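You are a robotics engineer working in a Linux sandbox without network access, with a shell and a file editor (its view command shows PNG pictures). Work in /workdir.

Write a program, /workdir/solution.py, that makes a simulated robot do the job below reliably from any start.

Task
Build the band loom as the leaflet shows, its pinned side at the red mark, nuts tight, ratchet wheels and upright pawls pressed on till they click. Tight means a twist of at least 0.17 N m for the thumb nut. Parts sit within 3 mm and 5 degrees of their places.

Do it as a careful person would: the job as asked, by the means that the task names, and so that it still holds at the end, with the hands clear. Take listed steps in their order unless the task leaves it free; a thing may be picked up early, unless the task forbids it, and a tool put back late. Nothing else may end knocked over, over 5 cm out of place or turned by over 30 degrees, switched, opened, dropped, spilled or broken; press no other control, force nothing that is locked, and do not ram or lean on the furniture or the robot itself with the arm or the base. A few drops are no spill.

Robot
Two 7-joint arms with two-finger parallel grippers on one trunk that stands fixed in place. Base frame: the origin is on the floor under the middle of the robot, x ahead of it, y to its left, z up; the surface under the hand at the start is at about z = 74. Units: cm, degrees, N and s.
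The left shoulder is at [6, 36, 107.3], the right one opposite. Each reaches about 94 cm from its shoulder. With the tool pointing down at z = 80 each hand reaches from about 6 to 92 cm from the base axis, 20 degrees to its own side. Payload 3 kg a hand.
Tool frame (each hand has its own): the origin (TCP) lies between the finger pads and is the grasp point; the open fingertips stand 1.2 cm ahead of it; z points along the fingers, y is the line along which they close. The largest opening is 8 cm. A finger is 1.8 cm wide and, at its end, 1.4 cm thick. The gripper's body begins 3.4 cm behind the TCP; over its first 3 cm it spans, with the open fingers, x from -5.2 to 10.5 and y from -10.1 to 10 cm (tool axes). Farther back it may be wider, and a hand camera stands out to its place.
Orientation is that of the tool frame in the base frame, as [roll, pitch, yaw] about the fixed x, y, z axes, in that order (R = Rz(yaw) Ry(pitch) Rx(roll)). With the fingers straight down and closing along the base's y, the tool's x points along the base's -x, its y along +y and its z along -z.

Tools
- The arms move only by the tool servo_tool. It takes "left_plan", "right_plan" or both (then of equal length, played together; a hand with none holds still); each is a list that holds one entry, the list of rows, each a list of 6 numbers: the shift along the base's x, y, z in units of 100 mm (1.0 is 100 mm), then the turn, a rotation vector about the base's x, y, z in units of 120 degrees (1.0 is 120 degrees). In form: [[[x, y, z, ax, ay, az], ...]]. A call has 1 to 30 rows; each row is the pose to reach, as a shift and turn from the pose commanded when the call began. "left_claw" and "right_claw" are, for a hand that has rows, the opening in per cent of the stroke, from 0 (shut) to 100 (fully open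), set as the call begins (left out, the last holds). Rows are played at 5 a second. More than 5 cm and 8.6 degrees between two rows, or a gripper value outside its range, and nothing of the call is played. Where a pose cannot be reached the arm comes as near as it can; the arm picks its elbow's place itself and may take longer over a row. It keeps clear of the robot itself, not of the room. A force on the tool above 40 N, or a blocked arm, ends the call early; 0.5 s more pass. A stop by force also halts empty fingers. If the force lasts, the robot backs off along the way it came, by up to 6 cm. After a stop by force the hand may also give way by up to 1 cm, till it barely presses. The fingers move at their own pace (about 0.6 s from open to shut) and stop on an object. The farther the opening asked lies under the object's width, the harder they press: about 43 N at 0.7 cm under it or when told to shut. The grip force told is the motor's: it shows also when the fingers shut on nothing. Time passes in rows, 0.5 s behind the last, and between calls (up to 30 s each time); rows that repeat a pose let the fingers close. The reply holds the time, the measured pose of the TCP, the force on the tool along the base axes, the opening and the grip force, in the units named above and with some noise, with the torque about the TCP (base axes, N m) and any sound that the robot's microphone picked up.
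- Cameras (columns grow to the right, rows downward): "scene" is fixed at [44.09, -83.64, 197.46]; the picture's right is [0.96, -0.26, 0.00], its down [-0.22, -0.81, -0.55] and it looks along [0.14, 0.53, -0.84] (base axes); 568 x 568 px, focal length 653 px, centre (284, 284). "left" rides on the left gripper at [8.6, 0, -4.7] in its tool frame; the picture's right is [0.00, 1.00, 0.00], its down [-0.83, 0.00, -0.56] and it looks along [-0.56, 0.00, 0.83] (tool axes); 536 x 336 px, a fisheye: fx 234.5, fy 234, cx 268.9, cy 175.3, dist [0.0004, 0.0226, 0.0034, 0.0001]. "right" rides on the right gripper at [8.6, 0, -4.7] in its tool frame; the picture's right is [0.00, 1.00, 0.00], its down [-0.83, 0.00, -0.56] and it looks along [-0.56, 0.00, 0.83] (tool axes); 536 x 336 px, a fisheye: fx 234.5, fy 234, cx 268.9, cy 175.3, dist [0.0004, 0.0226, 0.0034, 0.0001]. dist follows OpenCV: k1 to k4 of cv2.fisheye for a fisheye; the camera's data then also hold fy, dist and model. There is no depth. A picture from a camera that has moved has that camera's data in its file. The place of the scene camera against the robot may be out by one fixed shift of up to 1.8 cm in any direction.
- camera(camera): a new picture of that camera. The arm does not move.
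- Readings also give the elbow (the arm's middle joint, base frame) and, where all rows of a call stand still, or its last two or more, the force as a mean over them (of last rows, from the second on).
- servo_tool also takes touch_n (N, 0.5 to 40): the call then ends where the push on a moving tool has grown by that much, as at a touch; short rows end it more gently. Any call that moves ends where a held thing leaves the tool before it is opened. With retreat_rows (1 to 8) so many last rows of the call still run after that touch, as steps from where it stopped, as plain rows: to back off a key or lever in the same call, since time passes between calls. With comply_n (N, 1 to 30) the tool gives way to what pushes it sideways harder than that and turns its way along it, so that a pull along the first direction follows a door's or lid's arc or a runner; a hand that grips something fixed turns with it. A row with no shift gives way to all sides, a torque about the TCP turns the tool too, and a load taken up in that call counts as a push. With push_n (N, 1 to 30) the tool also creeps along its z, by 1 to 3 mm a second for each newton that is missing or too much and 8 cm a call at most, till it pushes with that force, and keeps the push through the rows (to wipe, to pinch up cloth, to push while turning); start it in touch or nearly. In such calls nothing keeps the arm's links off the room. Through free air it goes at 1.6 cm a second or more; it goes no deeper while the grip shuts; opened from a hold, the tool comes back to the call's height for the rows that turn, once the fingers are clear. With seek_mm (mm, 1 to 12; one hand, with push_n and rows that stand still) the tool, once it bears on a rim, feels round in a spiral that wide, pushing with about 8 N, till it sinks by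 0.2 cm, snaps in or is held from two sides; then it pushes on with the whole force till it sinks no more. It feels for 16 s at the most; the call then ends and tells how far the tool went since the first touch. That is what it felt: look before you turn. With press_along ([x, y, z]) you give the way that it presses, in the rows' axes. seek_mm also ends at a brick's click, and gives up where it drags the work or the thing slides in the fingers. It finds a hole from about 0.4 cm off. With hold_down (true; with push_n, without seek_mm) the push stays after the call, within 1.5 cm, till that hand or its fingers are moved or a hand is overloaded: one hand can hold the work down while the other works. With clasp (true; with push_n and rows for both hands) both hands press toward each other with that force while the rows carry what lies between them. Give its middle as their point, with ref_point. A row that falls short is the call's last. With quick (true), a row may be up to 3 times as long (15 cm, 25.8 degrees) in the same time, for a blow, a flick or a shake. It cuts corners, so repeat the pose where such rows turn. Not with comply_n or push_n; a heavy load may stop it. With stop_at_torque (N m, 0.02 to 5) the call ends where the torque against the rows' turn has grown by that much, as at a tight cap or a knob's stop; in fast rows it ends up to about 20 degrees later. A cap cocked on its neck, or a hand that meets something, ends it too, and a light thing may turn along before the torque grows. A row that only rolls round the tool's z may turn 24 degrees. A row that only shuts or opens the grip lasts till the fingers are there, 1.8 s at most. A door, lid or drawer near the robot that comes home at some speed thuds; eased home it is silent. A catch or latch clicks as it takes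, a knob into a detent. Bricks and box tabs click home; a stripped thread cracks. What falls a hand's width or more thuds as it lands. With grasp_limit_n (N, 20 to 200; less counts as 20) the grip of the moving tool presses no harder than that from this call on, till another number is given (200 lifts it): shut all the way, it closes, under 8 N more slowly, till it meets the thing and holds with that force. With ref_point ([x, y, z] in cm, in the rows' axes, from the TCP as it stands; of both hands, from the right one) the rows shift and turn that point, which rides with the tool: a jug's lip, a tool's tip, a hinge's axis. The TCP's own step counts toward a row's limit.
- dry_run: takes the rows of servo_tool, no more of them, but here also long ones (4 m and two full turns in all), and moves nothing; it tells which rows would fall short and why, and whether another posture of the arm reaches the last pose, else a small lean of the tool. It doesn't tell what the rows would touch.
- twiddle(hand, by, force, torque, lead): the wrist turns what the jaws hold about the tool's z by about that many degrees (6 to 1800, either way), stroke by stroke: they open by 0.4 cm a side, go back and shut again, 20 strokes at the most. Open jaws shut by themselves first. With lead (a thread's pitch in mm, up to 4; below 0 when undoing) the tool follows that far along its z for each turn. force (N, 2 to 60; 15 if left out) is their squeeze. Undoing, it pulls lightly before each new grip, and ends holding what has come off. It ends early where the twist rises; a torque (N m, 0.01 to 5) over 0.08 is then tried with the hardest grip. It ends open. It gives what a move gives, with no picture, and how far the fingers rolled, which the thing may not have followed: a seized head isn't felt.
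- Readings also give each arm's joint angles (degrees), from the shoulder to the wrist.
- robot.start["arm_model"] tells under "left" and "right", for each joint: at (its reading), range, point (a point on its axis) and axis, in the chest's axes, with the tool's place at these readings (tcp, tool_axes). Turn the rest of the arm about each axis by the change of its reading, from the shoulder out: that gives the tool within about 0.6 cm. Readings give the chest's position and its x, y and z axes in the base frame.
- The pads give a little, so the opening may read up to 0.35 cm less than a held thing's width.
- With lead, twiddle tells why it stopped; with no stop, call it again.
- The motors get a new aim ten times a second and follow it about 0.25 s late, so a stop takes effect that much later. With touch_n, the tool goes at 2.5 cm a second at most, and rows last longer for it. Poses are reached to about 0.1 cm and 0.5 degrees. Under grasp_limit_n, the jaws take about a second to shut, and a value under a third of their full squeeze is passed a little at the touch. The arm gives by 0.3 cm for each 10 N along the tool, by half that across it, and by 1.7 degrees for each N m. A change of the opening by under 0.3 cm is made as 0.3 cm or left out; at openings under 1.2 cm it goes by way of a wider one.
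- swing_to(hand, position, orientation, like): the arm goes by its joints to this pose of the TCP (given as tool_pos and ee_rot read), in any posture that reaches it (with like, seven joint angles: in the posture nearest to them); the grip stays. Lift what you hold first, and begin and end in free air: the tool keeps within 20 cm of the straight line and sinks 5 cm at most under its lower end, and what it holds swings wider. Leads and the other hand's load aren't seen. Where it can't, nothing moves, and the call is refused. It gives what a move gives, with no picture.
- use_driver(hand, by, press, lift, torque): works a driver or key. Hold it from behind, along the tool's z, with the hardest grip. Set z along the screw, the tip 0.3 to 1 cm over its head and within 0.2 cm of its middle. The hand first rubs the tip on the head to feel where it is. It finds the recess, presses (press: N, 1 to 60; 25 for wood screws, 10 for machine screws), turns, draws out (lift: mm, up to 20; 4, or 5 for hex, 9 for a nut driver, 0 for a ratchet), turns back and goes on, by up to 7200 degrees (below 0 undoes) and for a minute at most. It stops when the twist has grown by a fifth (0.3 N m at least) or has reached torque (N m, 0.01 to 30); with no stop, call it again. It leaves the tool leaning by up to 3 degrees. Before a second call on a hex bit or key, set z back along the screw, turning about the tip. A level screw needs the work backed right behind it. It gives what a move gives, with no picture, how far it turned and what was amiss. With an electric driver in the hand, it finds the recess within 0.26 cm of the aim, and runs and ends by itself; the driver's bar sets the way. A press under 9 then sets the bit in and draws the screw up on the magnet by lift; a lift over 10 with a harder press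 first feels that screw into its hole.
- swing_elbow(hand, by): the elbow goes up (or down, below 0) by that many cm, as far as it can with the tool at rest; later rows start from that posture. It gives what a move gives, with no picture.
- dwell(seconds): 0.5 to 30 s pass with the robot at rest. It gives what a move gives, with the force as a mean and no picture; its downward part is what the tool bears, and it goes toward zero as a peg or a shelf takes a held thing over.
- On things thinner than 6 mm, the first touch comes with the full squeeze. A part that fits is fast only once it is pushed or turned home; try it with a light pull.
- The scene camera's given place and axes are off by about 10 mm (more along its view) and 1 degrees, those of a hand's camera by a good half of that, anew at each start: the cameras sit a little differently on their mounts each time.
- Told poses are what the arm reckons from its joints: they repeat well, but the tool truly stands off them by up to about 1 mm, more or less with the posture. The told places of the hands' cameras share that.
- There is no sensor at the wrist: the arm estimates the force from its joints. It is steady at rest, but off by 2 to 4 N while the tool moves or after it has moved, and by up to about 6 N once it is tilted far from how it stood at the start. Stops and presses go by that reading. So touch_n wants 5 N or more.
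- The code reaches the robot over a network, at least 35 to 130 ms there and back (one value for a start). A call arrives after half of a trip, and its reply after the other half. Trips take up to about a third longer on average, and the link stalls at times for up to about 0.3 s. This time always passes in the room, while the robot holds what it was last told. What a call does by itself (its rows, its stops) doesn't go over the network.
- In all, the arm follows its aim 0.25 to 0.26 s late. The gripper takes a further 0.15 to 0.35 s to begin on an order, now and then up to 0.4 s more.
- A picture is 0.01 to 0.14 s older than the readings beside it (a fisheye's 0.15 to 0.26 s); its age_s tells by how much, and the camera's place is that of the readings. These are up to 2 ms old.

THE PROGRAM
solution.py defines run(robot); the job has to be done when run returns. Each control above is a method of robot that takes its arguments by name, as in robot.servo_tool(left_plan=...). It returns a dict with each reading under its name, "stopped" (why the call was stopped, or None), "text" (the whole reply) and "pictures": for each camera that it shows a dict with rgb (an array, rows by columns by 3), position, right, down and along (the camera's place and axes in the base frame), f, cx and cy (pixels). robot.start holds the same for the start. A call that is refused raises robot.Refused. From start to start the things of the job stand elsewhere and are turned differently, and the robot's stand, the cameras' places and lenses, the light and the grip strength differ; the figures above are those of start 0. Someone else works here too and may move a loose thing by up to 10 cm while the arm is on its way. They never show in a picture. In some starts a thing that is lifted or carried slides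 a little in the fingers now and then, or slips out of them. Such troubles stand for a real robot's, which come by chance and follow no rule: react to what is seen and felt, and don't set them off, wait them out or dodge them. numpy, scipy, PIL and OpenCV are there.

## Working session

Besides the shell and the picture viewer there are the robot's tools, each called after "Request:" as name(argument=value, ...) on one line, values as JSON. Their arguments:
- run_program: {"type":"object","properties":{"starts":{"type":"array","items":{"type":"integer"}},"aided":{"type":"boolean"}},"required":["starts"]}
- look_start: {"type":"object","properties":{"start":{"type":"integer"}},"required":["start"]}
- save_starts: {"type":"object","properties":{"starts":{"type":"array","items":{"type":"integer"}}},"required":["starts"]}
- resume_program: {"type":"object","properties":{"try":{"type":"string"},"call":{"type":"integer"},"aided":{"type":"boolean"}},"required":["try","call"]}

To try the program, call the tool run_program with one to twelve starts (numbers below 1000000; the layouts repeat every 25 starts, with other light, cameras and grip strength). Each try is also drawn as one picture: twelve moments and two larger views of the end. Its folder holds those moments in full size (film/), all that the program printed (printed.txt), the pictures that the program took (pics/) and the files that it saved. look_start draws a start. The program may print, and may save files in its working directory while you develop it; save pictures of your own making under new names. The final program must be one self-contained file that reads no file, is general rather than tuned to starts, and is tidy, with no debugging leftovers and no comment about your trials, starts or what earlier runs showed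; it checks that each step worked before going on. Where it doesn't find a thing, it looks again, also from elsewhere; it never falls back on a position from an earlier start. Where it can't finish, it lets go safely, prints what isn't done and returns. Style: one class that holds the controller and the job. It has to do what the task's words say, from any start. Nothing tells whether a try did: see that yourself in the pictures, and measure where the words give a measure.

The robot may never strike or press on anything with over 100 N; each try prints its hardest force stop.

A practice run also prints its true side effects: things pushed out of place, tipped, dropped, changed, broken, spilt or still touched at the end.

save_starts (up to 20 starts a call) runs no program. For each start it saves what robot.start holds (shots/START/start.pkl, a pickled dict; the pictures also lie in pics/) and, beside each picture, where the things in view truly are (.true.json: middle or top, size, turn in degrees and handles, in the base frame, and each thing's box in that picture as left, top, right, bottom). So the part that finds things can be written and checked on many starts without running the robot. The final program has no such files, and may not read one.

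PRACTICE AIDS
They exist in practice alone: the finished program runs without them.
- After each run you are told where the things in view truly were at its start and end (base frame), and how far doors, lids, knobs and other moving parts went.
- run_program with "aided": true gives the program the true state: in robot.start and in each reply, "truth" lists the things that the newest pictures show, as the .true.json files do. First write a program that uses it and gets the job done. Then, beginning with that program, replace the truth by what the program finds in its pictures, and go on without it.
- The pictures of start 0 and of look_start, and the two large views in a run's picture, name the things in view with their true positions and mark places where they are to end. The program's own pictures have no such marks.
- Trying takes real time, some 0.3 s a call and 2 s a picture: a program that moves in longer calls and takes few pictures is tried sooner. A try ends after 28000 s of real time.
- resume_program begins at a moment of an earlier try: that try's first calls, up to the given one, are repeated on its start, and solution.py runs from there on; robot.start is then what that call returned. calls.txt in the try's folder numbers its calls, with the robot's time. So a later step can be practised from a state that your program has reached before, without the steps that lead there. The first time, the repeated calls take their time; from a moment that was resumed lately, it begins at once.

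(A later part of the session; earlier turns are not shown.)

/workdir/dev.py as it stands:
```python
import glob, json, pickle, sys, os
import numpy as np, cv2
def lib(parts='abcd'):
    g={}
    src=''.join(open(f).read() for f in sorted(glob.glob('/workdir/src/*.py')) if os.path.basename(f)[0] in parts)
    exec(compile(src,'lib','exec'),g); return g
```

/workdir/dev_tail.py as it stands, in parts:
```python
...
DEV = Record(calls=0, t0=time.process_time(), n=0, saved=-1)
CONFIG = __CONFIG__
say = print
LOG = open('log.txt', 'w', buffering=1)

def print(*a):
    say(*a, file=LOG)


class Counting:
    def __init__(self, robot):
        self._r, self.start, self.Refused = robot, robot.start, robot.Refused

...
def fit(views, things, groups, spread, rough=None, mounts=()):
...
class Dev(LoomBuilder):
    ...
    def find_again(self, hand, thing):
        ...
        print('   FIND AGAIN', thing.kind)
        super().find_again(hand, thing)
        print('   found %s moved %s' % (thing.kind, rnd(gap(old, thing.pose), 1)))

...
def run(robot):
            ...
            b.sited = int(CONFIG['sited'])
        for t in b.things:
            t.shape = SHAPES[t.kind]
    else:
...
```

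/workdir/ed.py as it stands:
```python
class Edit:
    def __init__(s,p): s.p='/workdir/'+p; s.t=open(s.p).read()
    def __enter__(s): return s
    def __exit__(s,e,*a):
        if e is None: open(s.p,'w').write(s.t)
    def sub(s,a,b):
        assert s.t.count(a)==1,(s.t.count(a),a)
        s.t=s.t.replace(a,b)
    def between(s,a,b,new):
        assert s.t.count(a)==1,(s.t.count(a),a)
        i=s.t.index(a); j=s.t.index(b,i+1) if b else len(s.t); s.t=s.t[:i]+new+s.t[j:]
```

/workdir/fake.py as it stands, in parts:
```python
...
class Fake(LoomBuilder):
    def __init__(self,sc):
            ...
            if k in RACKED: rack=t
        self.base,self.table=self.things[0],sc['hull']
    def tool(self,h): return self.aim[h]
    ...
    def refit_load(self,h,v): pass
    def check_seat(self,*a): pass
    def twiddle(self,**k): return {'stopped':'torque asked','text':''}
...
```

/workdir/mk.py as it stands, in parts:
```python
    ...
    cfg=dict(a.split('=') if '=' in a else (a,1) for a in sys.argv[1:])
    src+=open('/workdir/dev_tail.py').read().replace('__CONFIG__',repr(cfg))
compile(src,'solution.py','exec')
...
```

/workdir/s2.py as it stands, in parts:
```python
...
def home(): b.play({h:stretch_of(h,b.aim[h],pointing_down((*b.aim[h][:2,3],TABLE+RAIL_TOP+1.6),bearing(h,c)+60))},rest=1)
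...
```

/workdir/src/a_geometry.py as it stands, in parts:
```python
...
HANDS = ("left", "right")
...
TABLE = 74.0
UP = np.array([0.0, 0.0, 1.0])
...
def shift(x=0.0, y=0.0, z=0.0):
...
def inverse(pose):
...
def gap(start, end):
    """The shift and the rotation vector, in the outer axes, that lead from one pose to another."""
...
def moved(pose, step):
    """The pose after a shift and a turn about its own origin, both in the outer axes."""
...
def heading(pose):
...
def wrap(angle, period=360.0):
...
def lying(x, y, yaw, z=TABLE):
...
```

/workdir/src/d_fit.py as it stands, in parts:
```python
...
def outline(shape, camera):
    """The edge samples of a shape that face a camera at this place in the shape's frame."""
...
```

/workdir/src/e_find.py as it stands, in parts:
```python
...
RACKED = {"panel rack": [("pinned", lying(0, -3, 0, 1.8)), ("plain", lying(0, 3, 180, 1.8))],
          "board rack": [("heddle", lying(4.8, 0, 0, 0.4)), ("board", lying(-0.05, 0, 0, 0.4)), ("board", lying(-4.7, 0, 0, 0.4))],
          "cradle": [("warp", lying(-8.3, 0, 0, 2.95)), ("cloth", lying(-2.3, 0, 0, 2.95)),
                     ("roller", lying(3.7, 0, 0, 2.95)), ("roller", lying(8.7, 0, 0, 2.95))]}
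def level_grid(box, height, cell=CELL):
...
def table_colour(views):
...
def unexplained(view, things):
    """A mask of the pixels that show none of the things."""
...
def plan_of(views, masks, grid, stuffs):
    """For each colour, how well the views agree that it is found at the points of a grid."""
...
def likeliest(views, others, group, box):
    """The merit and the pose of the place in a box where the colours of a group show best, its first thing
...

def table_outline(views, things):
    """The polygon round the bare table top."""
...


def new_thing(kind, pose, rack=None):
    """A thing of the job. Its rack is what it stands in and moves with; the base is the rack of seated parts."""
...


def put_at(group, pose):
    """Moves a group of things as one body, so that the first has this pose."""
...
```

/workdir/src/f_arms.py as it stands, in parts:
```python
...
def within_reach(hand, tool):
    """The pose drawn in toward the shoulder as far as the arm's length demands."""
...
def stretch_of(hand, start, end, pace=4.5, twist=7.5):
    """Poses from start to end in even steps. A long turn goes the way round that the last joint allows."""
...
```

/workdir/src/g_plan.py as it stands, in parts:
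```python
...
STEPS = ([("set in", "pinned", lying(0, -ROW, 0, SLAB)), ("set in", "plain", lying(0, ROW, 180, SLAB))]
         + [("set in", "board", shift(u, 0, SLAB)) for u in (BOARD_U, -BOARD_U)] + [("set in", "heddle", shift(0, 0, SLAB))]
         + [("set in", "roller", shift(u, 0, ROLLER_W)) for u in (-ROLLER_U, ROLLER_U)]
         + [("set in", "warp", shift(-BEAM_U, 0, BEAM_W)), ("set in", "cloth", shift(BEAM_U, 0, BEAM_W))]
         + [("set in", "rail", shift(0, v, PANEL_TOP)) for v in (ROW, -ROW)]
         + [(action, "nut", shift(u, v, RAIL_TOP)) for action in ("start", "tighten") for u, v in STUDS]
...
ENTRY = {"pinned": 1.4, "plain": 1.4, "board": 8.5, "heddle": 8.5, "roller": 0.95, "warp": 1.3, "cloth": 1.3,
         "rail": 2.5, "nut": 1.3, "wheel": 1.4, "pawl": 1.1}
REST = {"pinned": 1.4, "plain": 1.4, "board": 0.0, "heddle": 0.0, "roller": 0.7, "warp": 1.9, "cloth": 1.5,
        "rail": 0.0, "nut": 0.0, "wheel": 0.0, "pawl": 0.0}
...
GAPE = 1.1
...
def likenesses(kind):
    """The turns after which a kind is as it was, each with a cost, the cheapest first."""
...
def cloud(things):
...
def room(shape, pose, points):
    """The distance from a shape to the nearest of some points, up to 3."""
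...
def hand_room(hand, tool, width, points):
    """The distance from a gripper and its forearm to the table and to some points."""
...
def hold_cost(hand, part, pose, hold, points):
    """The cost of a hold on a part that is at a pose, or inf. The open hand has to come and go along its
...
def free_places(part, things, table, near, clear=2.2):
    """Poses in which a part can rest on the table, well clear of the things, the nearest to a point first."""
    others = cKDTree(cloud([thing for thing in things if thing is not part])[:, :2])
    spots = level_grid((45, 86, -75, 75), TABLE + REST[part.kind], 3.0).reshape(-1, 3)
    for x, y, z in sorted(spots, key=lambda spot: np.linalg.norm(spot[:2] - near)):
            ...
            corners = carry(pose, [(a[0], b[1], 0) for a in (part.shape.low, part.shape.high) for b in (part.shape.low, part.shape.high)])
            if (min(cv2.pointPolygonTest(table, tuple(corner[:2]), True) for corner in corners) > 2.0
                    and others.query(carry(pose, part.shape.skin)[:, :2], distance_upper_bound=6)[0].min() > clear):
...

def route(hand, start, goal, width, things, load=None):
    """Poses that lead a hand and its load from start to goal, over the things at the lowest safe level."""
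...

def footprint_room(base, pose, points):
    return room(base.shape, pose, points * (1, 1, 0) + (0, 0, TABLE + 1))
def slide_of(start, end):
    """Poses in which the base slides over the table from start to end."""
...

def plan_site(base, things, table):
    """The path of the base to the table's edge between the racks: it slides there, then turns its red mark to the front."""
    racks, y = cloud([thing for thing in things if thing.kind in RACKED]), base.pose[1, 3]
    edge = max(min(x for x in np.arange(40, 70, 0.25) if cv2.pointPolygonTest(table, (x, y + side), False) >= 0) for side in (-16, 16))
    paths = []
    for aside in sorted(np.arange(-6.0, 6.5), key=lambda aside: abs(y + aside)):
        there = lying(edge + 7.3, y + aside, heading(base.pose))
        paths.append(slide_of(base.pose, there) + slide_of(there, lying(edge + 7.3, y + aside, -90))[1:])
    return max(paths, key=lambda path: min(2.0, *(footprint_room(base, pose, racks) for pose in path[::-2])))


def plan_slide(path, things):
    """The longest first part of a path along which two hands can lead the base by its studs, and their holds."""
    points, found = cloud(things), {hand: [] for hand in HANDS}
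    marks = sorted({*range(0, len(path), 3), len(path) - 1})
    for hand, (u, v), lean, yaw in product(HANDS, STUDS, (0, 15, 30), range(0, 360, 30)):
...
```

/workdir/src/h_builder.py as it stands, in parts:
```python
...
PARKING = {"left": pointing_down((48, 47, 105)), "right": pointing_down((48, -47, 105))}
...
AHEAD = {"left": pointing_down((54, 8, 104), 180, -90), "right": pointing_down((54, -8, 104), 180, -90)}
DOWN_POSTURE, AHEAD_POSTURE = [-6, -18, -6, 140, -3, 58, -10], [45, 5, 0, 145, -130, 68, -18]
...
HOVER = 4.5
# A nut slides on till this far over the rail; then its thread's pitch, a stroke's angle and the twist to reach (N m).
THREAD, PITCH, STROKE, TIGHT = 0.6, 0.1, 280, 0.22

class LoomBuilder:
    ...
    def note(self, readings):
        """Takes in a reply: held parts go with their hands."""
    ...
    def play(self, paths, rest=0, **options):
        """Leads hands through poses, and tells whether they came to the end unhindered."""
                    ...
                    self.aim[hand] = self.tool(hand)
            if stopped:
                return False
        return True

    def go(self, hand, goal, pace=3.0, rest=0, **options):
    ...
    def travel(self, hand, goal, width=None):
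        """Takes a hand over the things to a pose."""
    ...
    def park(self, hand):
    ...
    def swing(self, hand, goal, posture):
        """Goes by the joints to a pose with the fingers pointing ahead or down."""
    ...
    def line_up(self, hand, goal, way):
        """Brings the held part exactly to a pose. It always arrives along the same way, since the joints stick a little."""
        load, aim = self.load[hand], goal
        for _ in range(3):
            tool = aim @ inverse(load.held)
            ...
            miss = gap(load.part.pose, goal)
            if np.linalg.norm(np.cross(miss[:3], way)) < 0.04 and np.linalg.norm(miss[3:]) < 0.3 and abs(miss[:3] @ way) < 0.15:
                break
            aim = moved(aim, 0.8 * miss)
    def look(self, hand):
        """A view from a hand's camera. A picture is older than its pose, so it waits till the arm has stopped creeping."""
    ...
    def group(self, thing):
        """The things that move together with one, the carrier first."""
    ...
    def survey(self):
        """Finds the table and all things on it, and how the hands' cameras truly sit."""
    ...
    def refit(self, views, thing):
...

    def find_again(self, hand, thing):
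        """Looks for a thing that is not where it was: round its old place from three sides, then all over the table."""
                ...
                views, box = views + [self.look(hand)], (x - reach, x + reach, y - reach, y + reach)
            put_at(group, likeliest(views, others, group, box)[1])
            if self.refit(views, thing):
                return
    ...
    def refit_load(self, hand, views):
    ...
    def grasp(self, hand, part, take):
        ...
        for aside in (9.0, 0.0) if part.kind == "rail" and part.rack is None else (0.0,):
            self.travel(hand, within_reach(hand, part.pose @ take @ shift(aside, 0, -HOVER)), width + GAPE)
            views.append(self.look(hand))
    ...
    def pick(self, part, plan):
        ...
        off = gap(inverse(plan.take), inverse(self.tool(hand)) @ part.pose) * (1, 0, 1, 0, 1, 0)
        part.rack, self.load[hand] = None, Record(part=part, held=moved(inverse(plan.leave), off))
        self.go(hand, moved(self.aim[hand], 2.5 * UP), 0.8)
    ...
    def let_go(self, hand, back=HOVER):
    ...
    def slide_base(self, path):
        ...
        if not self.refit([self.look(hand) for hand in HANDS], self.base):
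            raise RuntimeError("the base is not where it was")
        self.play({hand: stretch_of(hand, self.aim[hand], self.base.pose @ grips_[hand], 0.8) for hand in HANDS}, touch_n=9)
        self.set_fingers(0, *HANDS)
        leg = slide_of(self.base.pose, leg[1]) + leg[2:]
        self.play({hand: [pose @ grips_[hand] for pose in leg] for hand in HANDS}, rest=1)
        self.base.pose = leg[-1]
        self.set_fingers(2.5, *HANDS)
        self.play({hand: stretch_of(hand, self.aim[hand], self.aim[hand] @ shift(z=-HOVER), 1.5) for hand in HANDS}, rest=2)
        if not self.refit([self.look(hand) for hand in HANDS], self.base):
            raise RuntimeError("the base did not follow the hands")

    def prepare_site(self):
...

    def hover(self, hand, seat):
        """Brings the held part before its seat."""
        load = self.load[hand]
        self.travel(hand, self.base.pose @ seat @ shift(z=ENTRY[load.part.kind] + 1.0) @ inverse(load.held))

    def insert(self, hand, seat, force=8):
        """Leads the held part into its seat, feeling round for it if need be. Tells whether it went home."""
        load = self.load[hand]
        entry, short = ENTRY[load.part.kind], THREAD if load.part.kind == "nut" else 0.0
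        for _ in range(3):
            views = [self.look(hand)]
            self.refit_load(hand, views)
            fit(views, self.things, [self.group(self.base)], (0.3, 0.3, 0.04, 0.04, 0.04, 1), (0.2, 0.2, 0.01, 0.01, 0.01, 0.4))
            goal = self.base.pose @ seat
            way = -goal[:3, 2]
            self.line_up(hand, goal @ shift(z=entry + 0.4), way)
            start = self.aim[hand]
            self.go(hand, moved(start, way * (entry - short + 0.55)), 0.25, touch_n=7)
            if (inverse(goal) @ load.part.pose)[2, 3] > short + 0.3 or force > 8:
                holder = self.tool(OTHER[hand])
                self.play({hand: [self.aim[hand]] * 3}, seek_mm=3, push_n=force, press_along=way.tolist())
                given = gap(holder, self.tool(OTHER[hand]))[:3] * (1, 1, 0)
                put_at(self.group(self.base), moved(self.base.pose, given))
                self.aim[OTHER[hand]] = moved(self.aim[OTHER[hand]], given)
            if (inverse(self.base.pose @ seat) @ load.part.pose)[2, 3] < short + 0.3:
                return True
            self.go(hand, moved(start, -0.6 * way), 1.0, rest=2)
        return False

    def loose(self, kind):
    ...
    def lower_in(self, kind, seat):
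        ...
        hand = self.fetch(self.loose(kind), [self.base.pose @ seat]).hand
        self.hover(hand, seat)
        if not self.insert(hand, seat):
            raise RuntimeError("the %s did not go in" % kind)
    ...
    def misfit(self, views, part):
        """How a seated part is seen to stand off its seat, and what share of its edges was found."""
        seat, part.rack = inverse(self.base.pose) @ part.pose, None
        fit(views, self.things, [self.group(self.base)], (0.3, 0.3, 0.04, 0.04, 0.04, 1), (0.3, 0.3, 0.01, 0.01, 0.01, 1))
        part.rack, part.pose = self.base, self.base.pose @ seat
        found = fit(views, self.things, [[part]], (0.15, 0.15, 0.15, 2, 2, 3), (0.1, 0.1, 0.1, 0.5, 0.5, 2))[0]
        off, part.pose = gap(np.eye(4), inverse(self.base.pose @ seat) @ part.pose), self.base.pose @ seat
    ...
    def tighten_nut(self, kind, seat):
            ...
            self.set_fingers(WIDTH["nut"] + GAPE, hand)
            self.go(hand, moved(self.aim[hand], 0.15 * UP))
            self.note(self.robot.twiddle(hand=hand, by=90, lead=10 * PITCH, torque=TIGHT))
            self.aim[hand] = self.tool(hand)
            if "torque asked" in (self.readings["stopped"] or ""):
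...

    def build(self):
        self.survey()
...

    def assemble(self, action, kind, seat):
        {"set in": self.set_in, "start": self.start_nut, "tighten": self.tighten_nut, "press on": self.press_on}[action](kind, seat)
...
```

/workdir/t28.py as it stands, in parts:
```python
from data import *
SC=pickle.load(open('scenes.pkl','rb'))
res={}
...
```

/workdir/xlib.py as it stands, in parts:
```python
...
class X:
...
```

View /workdir/v/a.png

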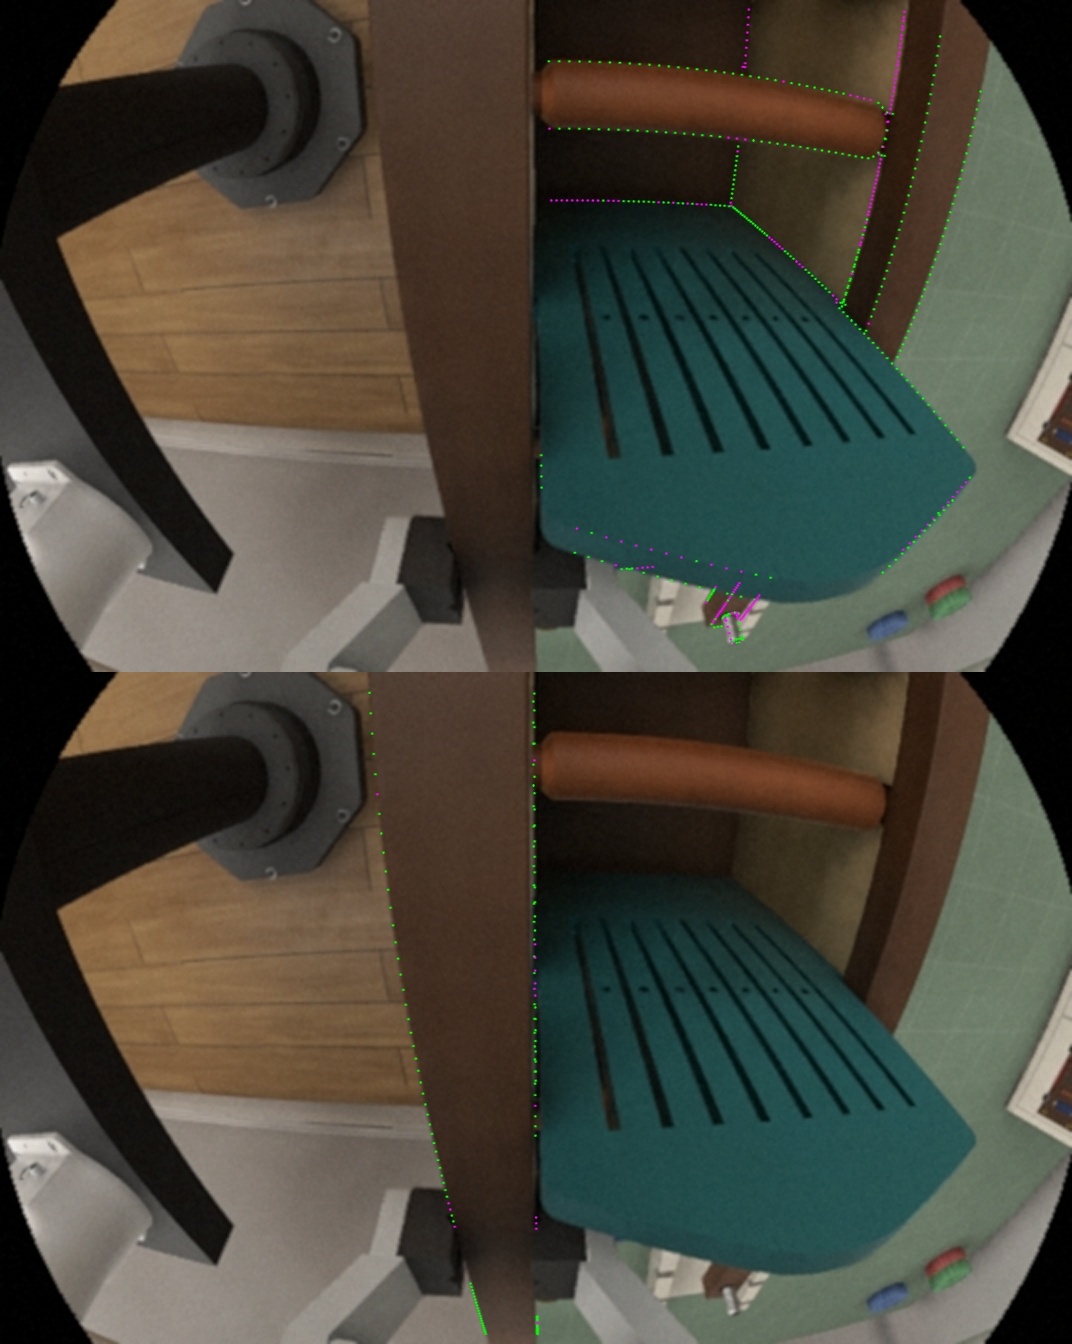

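```bash
cd /workdir && python3 - <<'E' && python3 mk.py save && (timeout 500 python3 fake.py 11 10 > v/f1.txt & timeout 500 python3 fake.py 19 22 > v/f2.txt; wait; cat v/f1.txt v/f2.txt)
from ed import Edit
with Edit('src/g_plan.py') as e:
    e.between('def route(','def footprint_room','''def clear_above(hand, tool, width, things):
    """A pose drawn within reach and raised till the hand is clear of the things."""
    points, tool = cloud(things), within_reach(hand, tool)
    while tool[2, 3] < 105 and hand_room(hand, tool, width, points) < 1.5:
        tool = within_reach(hand, moved(tool, UP))
    return tool


def route(hand, start, goal, width, things, load=None):
    """Poses that lead a hand and its load from start to goal, over the things at the lowest safe level.
    The last stretch down is slow."""
    points = cloud([thing for thing in things if thing is not load])
    held = load and inverse(start) @ load.pose

    def safe(tool):
        return hand_room(hand, tool, width, points) > 1.3 and (load is None or room(load.shape, tool @ held, points) > 1.5)

    for level in np.arange(min(start[2, 3], goal[2, 3], 110), 112, 2.0):
        first, last = (within_reach(hand, moved(pose, UP * max(0.0, level - pose[2, 3]))) for pose in (start, goal))
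        if all(safe(within_reach(hand, tool)) for tool in [first] + stretch_of(hand, first, last, 1.5, 6.0)):
            break
    pace, near = 3.5 if load else 4.5, within_reach(hand, moved(goal, UP * np.clip(last[2, 3] - goal[2, 3], 0, 4)))
    path = stretch_of(hand, start, first, pace) + [first] if first[2, 3] > start[2, 3] + 0.1 else []
    path += [within_reach(hand, tool) for tool in stretch_of(hand, first, last, pace)] + [last]
    descent = stretch_of(hand, last, near, 2.5) + stretch_of(hand, near, goal, 1.0)
    if min(hand_room(hand, tool, width, points) for tool in descent) < -0.2:
        raise RuntimeError("the %s hand has no room where it is to go" % hand)
    return path + descent


''')
    e.between('def plan_site','def plan_slide','''def plan_site(base, things, table):
    """The path of the base to the table's edge, between the racks. It turns its red mark to the front on the
    way, at a place where its feet stay on the table."""
    racks, (x, y) = cloud([thing for thing in things if thing.kind in RACKED]), base.pose[:2, 3]
    edge = max(min(x for x in np.arange(40, 70, 0.25) if cv2.pointPolygonTest(table, (x, y + side), False) >= 0) for side in (-16, 16))
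    askew = np.radians(min(abs(wrap(heading(base.pose) + 90)), 68))
    pivot = edge + 7.3 * np.cos(askew) + 16 * np.sin(askew)
    paths = []
    for aside in sorted(np.arange(-6.0, 6.5), key=lambda aside: abs(y + aside)):
        marks = [base.pose, lying(pivot, y + aside, heading(base.pose)), lying(pivot, y + aside, -90), lying(edge + 7.3, y + aside, -90)]
        paths.append([base.pose] + [pose for start, end in zip(marks, marks[1:]) for pose in slide_of(start, end)[1:]])
    return max(paths, key=lambda path: min(2.0, *(footprint_room(base, pose, racks) for pose in path[::-2])))


''')
    e.sub('''    others = cKDTree(cloud([thing for thing in things if thing is not part])[:, :2])
''','''    others = cKDTree(np.vstack([cloud([thing for thing in things if thing is not part])[:, :2], table.clutter]))
''')
    e.sub("cv2.pointPolygonTest(table, tuple(corner[:2]), True)","cv2.pointPolygonTest(table.outline, tuple(corner[:2]), True)")
    e.sub('''    edge = max(min(x for x in np.arange(40, 70, 0.25) if cv2.pointPolygonTest(table, (x, y + side), False) >= 0) for side in (-16, 16))''',
    '''    edge = max(min(x for x in np.arange(40, 70, 0.25) if cv2.pointPolygonTest(table.outline, (x, y + side), False) >= 0)
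               for side in (-16, 16))''')
    e.sub("racks, (x, y) = cloud([thing for thing in things if thing.kind in RACKED]), base.pose[:2, 3]","racks, y = cloud([thing for thing in things if thing.kind in RACKED]), base.pose[1, 3]")
with Edit('src/e_find.py') as e:
    e.between('def table_outline','def new_thing','''def table_plan(views, things):
    """The polygon round the table top, and the points in it where something stands that is no part of the job."""
    grid = level_grid((40, 100, -95, 95), TABLE, 0.5)
    agreed = plan_of(views, [unexplained(view, things) for view in views], grid, ["table"])["table"]
    bare, covered = (cv2.morphologyEx(mask.astype(np.uint8), cv2.MORPH_OPEN, np.ones((5, 5), np.uint8)) for mask in (agreed > 0.5, agreed < 0.2))
    _, labels, sizes, _ = cv2.connectedComponentsWithStats(bare)
    border = cv2.convexHull(grid[labels == 1 + sizes[1:, cv2.CC_STAT_AREA].argmax()][:, :2].astype(np.float32))
    points = grid[covered > 0][:, :2]
    strange = cKDTree(cloud(things)[:, :2]).query(points)[0] > 5
    return Record(outline=border, clutter=points[strange & [cv2.pointPolygonTest(border, tuple(point), True) > 1.5 for point in points]])


''')
with Edit('src/h_builder.py') as e:
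    e.sub("table_outline(views","table_plan(views")
    e.sub("0.6, 0.1, 280, 0.22","0.6, 0.1, 280, 0.25")
    e.sub('''            if stopped:
                return False
        return True
''','''            for hand in paths:
                if self.load[hand] and "(%s hand): the held thing left" % hand in (stopped or ""):
                    self.lose(hand)
            if stopped:
                return False
        return True

    def lose(self, hand):
        """Notes that a part has slipped from the fingers: it is back in its rack, or else on the table below."""
        load, self.load[hand] = self.load[hand], None
        part, (x, y) = load.part, load.part.pose[:2, 3]
        if load.rack and np.linalg.norm(load.origin[:2, 3] - (x, y)) < 0.5:
            part.pose, part.rack = load.origin, load.rack
        else:
            part.pose = lying(x, y, heading(part.pose), TABLE + REST[part.kind])
        raise RuntimeError("the %s slipped from the fingers" % part.kind)
''')
    e.sub('''            if np.linalg.norm(np.cross(miss[:3], way)) < 0.04 and np.linalg.norm(miss[3:]) < 0.3 and abs(miss[:3] @ way) < 0.15:
''','''            ends = miss[:3] + np.cross(np.radians(miss[3:]), (load.part.shape.skin * (1, 1, 0)) @ goal[:3, :3].T)
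            if np.linalg.norm(np.cross(ends, way), axis=1).max() < 0.05 and np.linalg.norm(miss[3:]) < 0.5 and abs(miss[:3] @ way) < 0.15:
''')
    e.sub('''        load, aim = self.load[hand], goal
        for _ in range(3):''','''        load, aim = self.load[hand], goal
        for _ in range(4):''')
    e.sub('''    def find_again(''','''    def refit_loom(self, views):
        """Corrects the place of the loom by its base and side panels, since the other parts have play."""
        firm = [thing for thing in self.group(self.base) if thing.kind in ("base", "pinned", "plain")]
        others = [Record(pose=self.base.pose)] + [thing for thing in self.group(self.base) if thing.kind not in ("base", "pinned", "plain")]
        found = fit(views, self.things, [firm], (0.3, 0.3, 0.04, 0.04, 0.04, 0.7), (0.25, 0.25, 0.01, 0.01, 0.01, 0.6))[0]
        put_at(others, self.base.pose)
        if found.share < 0.4:
            raise RuntimeError("the loom is not where it was")

    def find_again(''')
    e.sub("self.travel(hand, within_reach(hand, part.pose @ take @ shift(aside, 0, -HOVER)), width + GAPE)",
          "spot = part.pose @ take @ shift(aside, 0, -HOVER)\n            self.travel(hand, clear_above(hand, spot, width + GAPE, self.things) if aside else spot, width + GAPE)")
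    e.sub("part.rack, self.load[hand] = None, Record(part=part, held=moved(inverse(plan.leave), off))",
          "self.load[hand] = Record(part=part, held=moved(inverse(plan.leave), off), origin=part.pose, rack=part.rack)\n        part.rack = None")
    e.sub('''            raise RuntimeError("the base is not where it was")
''','''            self.park("left")
            return self.find_again("right", self.base)
''')
    e.sub('''        self.play({hand: [pose @ grips_[hand] for pose in leg] for hand in HANDS}, rest=1)
        self.base.pose = leg[-1]
''','''        self.play({hand: [pose @ grips_[hand] for pose in leg] for hand in HANDS}, rest=1)
        self.base.pose = min(leg, key=lambda pose: sum(np.abs(gap(pose @ grips_[hand], self.tool(hand))).sum() for hand in HANDS))
''')
    e.sub('''            raise RuntimeError("the base did not follow the hands")
''','''            self.park("left")
            self.find_again("right", self.base)
''')
    e.between('    def hover(','            goal = self.base.pose @ seat\n','''    def hover(self, hand, seat):
        """Brings the held part before its seat."""
        load = self.load[hand]
        goal = self.base.pose @ seat @ shift(z=ENTRY[load.part.kind] + 1.0) @ inverse(load.held)
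        if np.linalg.norm(gap(self.aim[hand], goal)[:3]) > 3:
            self.travel(hand, goal)

    def sight(self, hand, seat):
        """Brings the held part before its seat and measures where both are. From there a rail hides its studs,
        so with a rail the loom is measured from high over its middle."""
        load = self.load[hand]
        if load.part.kind == "rail":
            self.travel(hand, within_reach(hand, self.base.pose @ shift(z=20) @ inverse(load.held)))
        else:
            self.hover(hand, seat)
        views = [self.look(hand)]
        self.refit_load(hand, views)
        self.refit_loom(views)
        if load.part.kind == "rail":
            self.hover(hand, seat)
            self.refit_load(hand, [self.look(hand)])

    def insert(self, hand, seat, force=8):
        """Leads the held part into its seat, feeling round for it if need be. Tells whether it went home."""
        load = self.load[hand]
        entry, short = ENTRY[load.part.kind], THREAD if load.part.kind == "nut" else 0.0
        for spiral in (3, 4, 6):
            self.sight(hand, seat)
''')
    e.sub("seek_mm=3,","seek_mm=spiral,")
    e.sub('''        self.hover(hand, seat)
        if not self.insert(hand, seat):''','''        if not self.insert(hand, seat):''')
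    e.sub('''        seat, part.rack = inverse(self.base.pose) @ part.pose, None
        fit(views, self.things, [self.group(self.base)], (0.3, 0.3, 0.04, 0.04, 0.04, 1), (0.3, 0.3, 0.01, 0.01, 0.01, 1))
        part.rack, part.pose = self.base, self.base.pose @ seat
''','''        seat = inverse(self.base.pose) @ part.pose
        self.refit_loom(views)
''')
    e.sub('''            self.go(hand, moved(self.aim[hand], 0.15 * UP))
            self.note(self.robot.twiddle(hand=hand, by=90, lead=10 * PITCH, torque=TIGHT))
''','''            self.note(self.robot.twiddle(hand=hand, by=45, force=50, torque=TIGHT))
''')
    e.between('    def build(self)','    def assemble(','''    # ------------------------------------------------------------ the whole job

    def put_away(self, hand):
        """Stands the held part on a free place of the table."""
        part, hold = self.load[hand].part, inverse(self.load[hand].held)
        points = cloud([thing for thing in self.things if thing is not part])
        for rest in free_places(part, self.things, self.table, self.base.pose[:2, 3] + (15, 0), 3.5):
            for _, likeness in likenesses(part.kind):
                if hold_cost(hand, part, rest @ likeness, hold, points) < 2.5:
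                    self.set_down(hand, rest @ likeness)
                    part.pose = rest
                    return
        raise RuntimeError("there is no place for the %s" % part.kind)

    def clear_hands(self):
        """Empties the hands and takes them out of the way, from wherever they are."""
        for hand in HANDS:
            if not self.load[hand] and self.aim[hand][2, 3] < 95:
                self.let_go(hand)
        for hand in sorted(HANDS, key=lambda side: (self.aim[side][2, 2] > -0.5, bool(self.load[side]))):
            if self.aim[hand][2, 2] > -0.5:
                self.travel(hand, AHEAD[hand])
                self.swing(hand, PARKING[hand], DOWN_POSTURE)
            if self.load[hand]:
                self.put_away(hand)
            self.park(hand)

    def attempt(self, action, *arguments):
        """Does one step. After a mishap it clears the hands, looks at the loom and tries again. Tells whether it is done."""
        for tries_left in (4, 3, 2, 1, 0):
            try:
                if tries_left < 4:
                    self.clear_hands()
                    self.find_again("right", self.base, moved_away=False)
                action(*arguments)
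                return True
            except (RuntimeError, self.robot.Refused) as mishap:
                print("Mishap: %s." % mishap)
        return False

    def build(self):
        self.survey()
        left = list(STEPS)
        if self.attempt(self.prepare_site):
            while left and self.attempt(self.assemble, *left[0]):
                left.pop(0)
        self.clear_hands()
        print("Not done: %s." % ", ".join("%s %s" % step[:2] for step in left) if left else "The loom is built.")

''')
    e.sub('def find_again(self, hand, thing):','def find_again(self, hand, thing, moved_away=True):')
    e.sub('''            put_at(group, likeliest(views, others, group, box)[1])
''','''            if not moved_away and self.refit(views, thing):
                return
            put_at(group, likeliest(views, others, group, box)[1])
''')
with Edit('dev_tail.py') as e:
    e.sub('''def print(*a):
    say(*a, file=LOG)
''','''def print(*a):
    say(*a, file=LOG)
    if str(a[0]).startswith(('Mishap', 'Not done', 'The loom')):
        say('#%d' % DEV.calls, a[0][:110])
        if a[0].startswith('Mishap') and CONFIG.get('strict') and 'slipped' not in a[0]:
            raise SystemExit
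''')
    e.sub('''    def find_again(self, hand, thing):''','''    def find_again(self, hand, thing, **k):''')
    e.sub("super().find_again(hand, thing)","super().find_again(hand, thing, **k)")
    e.sub('''        for t in b.things:
''','''        if not hasattr(b.table, 'outline'):
            b.table = Record(outline=b.table, clutter=np.zeros((0, 2)))
        for t in b.things:
''')
with Edit('fake.py') as e:
    e.sub("self.things[0],sc['hull']","self.things[0],Record(outline=sc['hull'],clutter=np.zeros((0,2)))")
    e.sub("    def check_seat(self,*a): pass","    def misfit(self,*a): pass\n    def refit_loom(self,*a): pass")
E
```

```text
11 28s  rai:L0>(72,66) rai:L0>(75,60) slide(70,-4,-165) slide(60,-4,-90) pin:L0 pla:L0 boa:L33>(78,-6) boa:R0 boa:L40>(78,-6) boa:R0 hed:L0 rol:R0 rol:R0 war:R0 clo:R0 rai:L0 rai:L0 nut:R0 nut:R0 nut:R0 nut:R0 whe:R26>(75,-3) whe:R0 whe:R30>(75,-3) whe:R0 paw:L0 paw:L0
10 29s  rai:L0>(78,60) rai:L0>(81,54) nut:R0>(69,-60) slide(65,-9,-90) pin:L0 pla:L14 boa:L33>(60,18) boa:R0 boa:L40>(60,15) boa:L0 hed:L0 rol:R0 rol:R0 war:R0 clo:R0 rai:L0 rai:L0 nut:R0 nut:R0 nut:R0 nut:R0 whe:R10 whe:R25>(63,18) whe:L0 paw:L0 paw:L0
19 26s  rai:L0>(72,60) rai:L0>(75,54) slide(60,-10,-90) pin:L0 pla:L0 boa:L33>(78,-6) boa:R0 boa:L33>(78,-6) boa:R0 hed:L0 rol:R0 rol:R0 war:R0 clo:R0 rai:L0 rai:L0 nut:R0 nut:R0 nut:R0 nut:R0 whe:R0 whe:R26>(72,-9) whe:R0 paw:L0 paw:L0
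22 22s  rai:L0>(72,54) rai:L0>(75,48) slide(60,-15,-90) pin:L0 pla:L0 boa:L33>(78,-6) boa:R0 boa:L33>(78,-6) boa:R0 hed:L0 rol:R0 rol:R0 war:R0 clo:R0 rai:L0 rai:L0 nut:R0 nut:R0 nut:R0 nut:R0 whe:R0 whe:R10>(72,-3) whe:L0 paw:L0 paw:L0
```

```bash
cd /workdir && cat > t29.py <<'E'
from data import *
SC=pickle.load(open('scenes.pkl','rb'))
ims=[]
for s in (0,1,3,10,11,18,19,22):
    V=survey(s); T=[new_thing(k,p.copy()) for k,p in SC[s]['things']]
    for m in {id(v.mount):v.mount for v in V}.values():
        m.table=table_colour([v for v in V if v.mount is m]); fit([v for v in V if v.mount is m],T,[[T[0]]],(1,1,0.05,.1,.1,3),(0.1,0.1,.01,.01,.01,.2),[m])
    tb=table_plan(V,T); k=4
    im=np.full((60*k,180*k,3),255,np.uint8); f=lambda P:np.stack([(90-P[:,1])*k,(104-P[:,0])*k],1).astype(np.int32)
    cv2.polylines(im,[f(tb.outline[:,0])],True,(0,150,0))
    for q in f(cloud(T)): im[q[1],q[0]]=(0,0,255)
    for q in f(tb.clutter): cv2.circle(im,tuple(q),1,(255,0,0),-1)
    cv2.putText(im,str(s),(0,20),0,.6,(0,0,0)); ims.append(im)
cv2.imwrite('v/a.png',np.hstack([np.vstack(ims[:4]),np.vstack(ims[4:])]))
E
python3 t29.py
```

```text
(no output)
```

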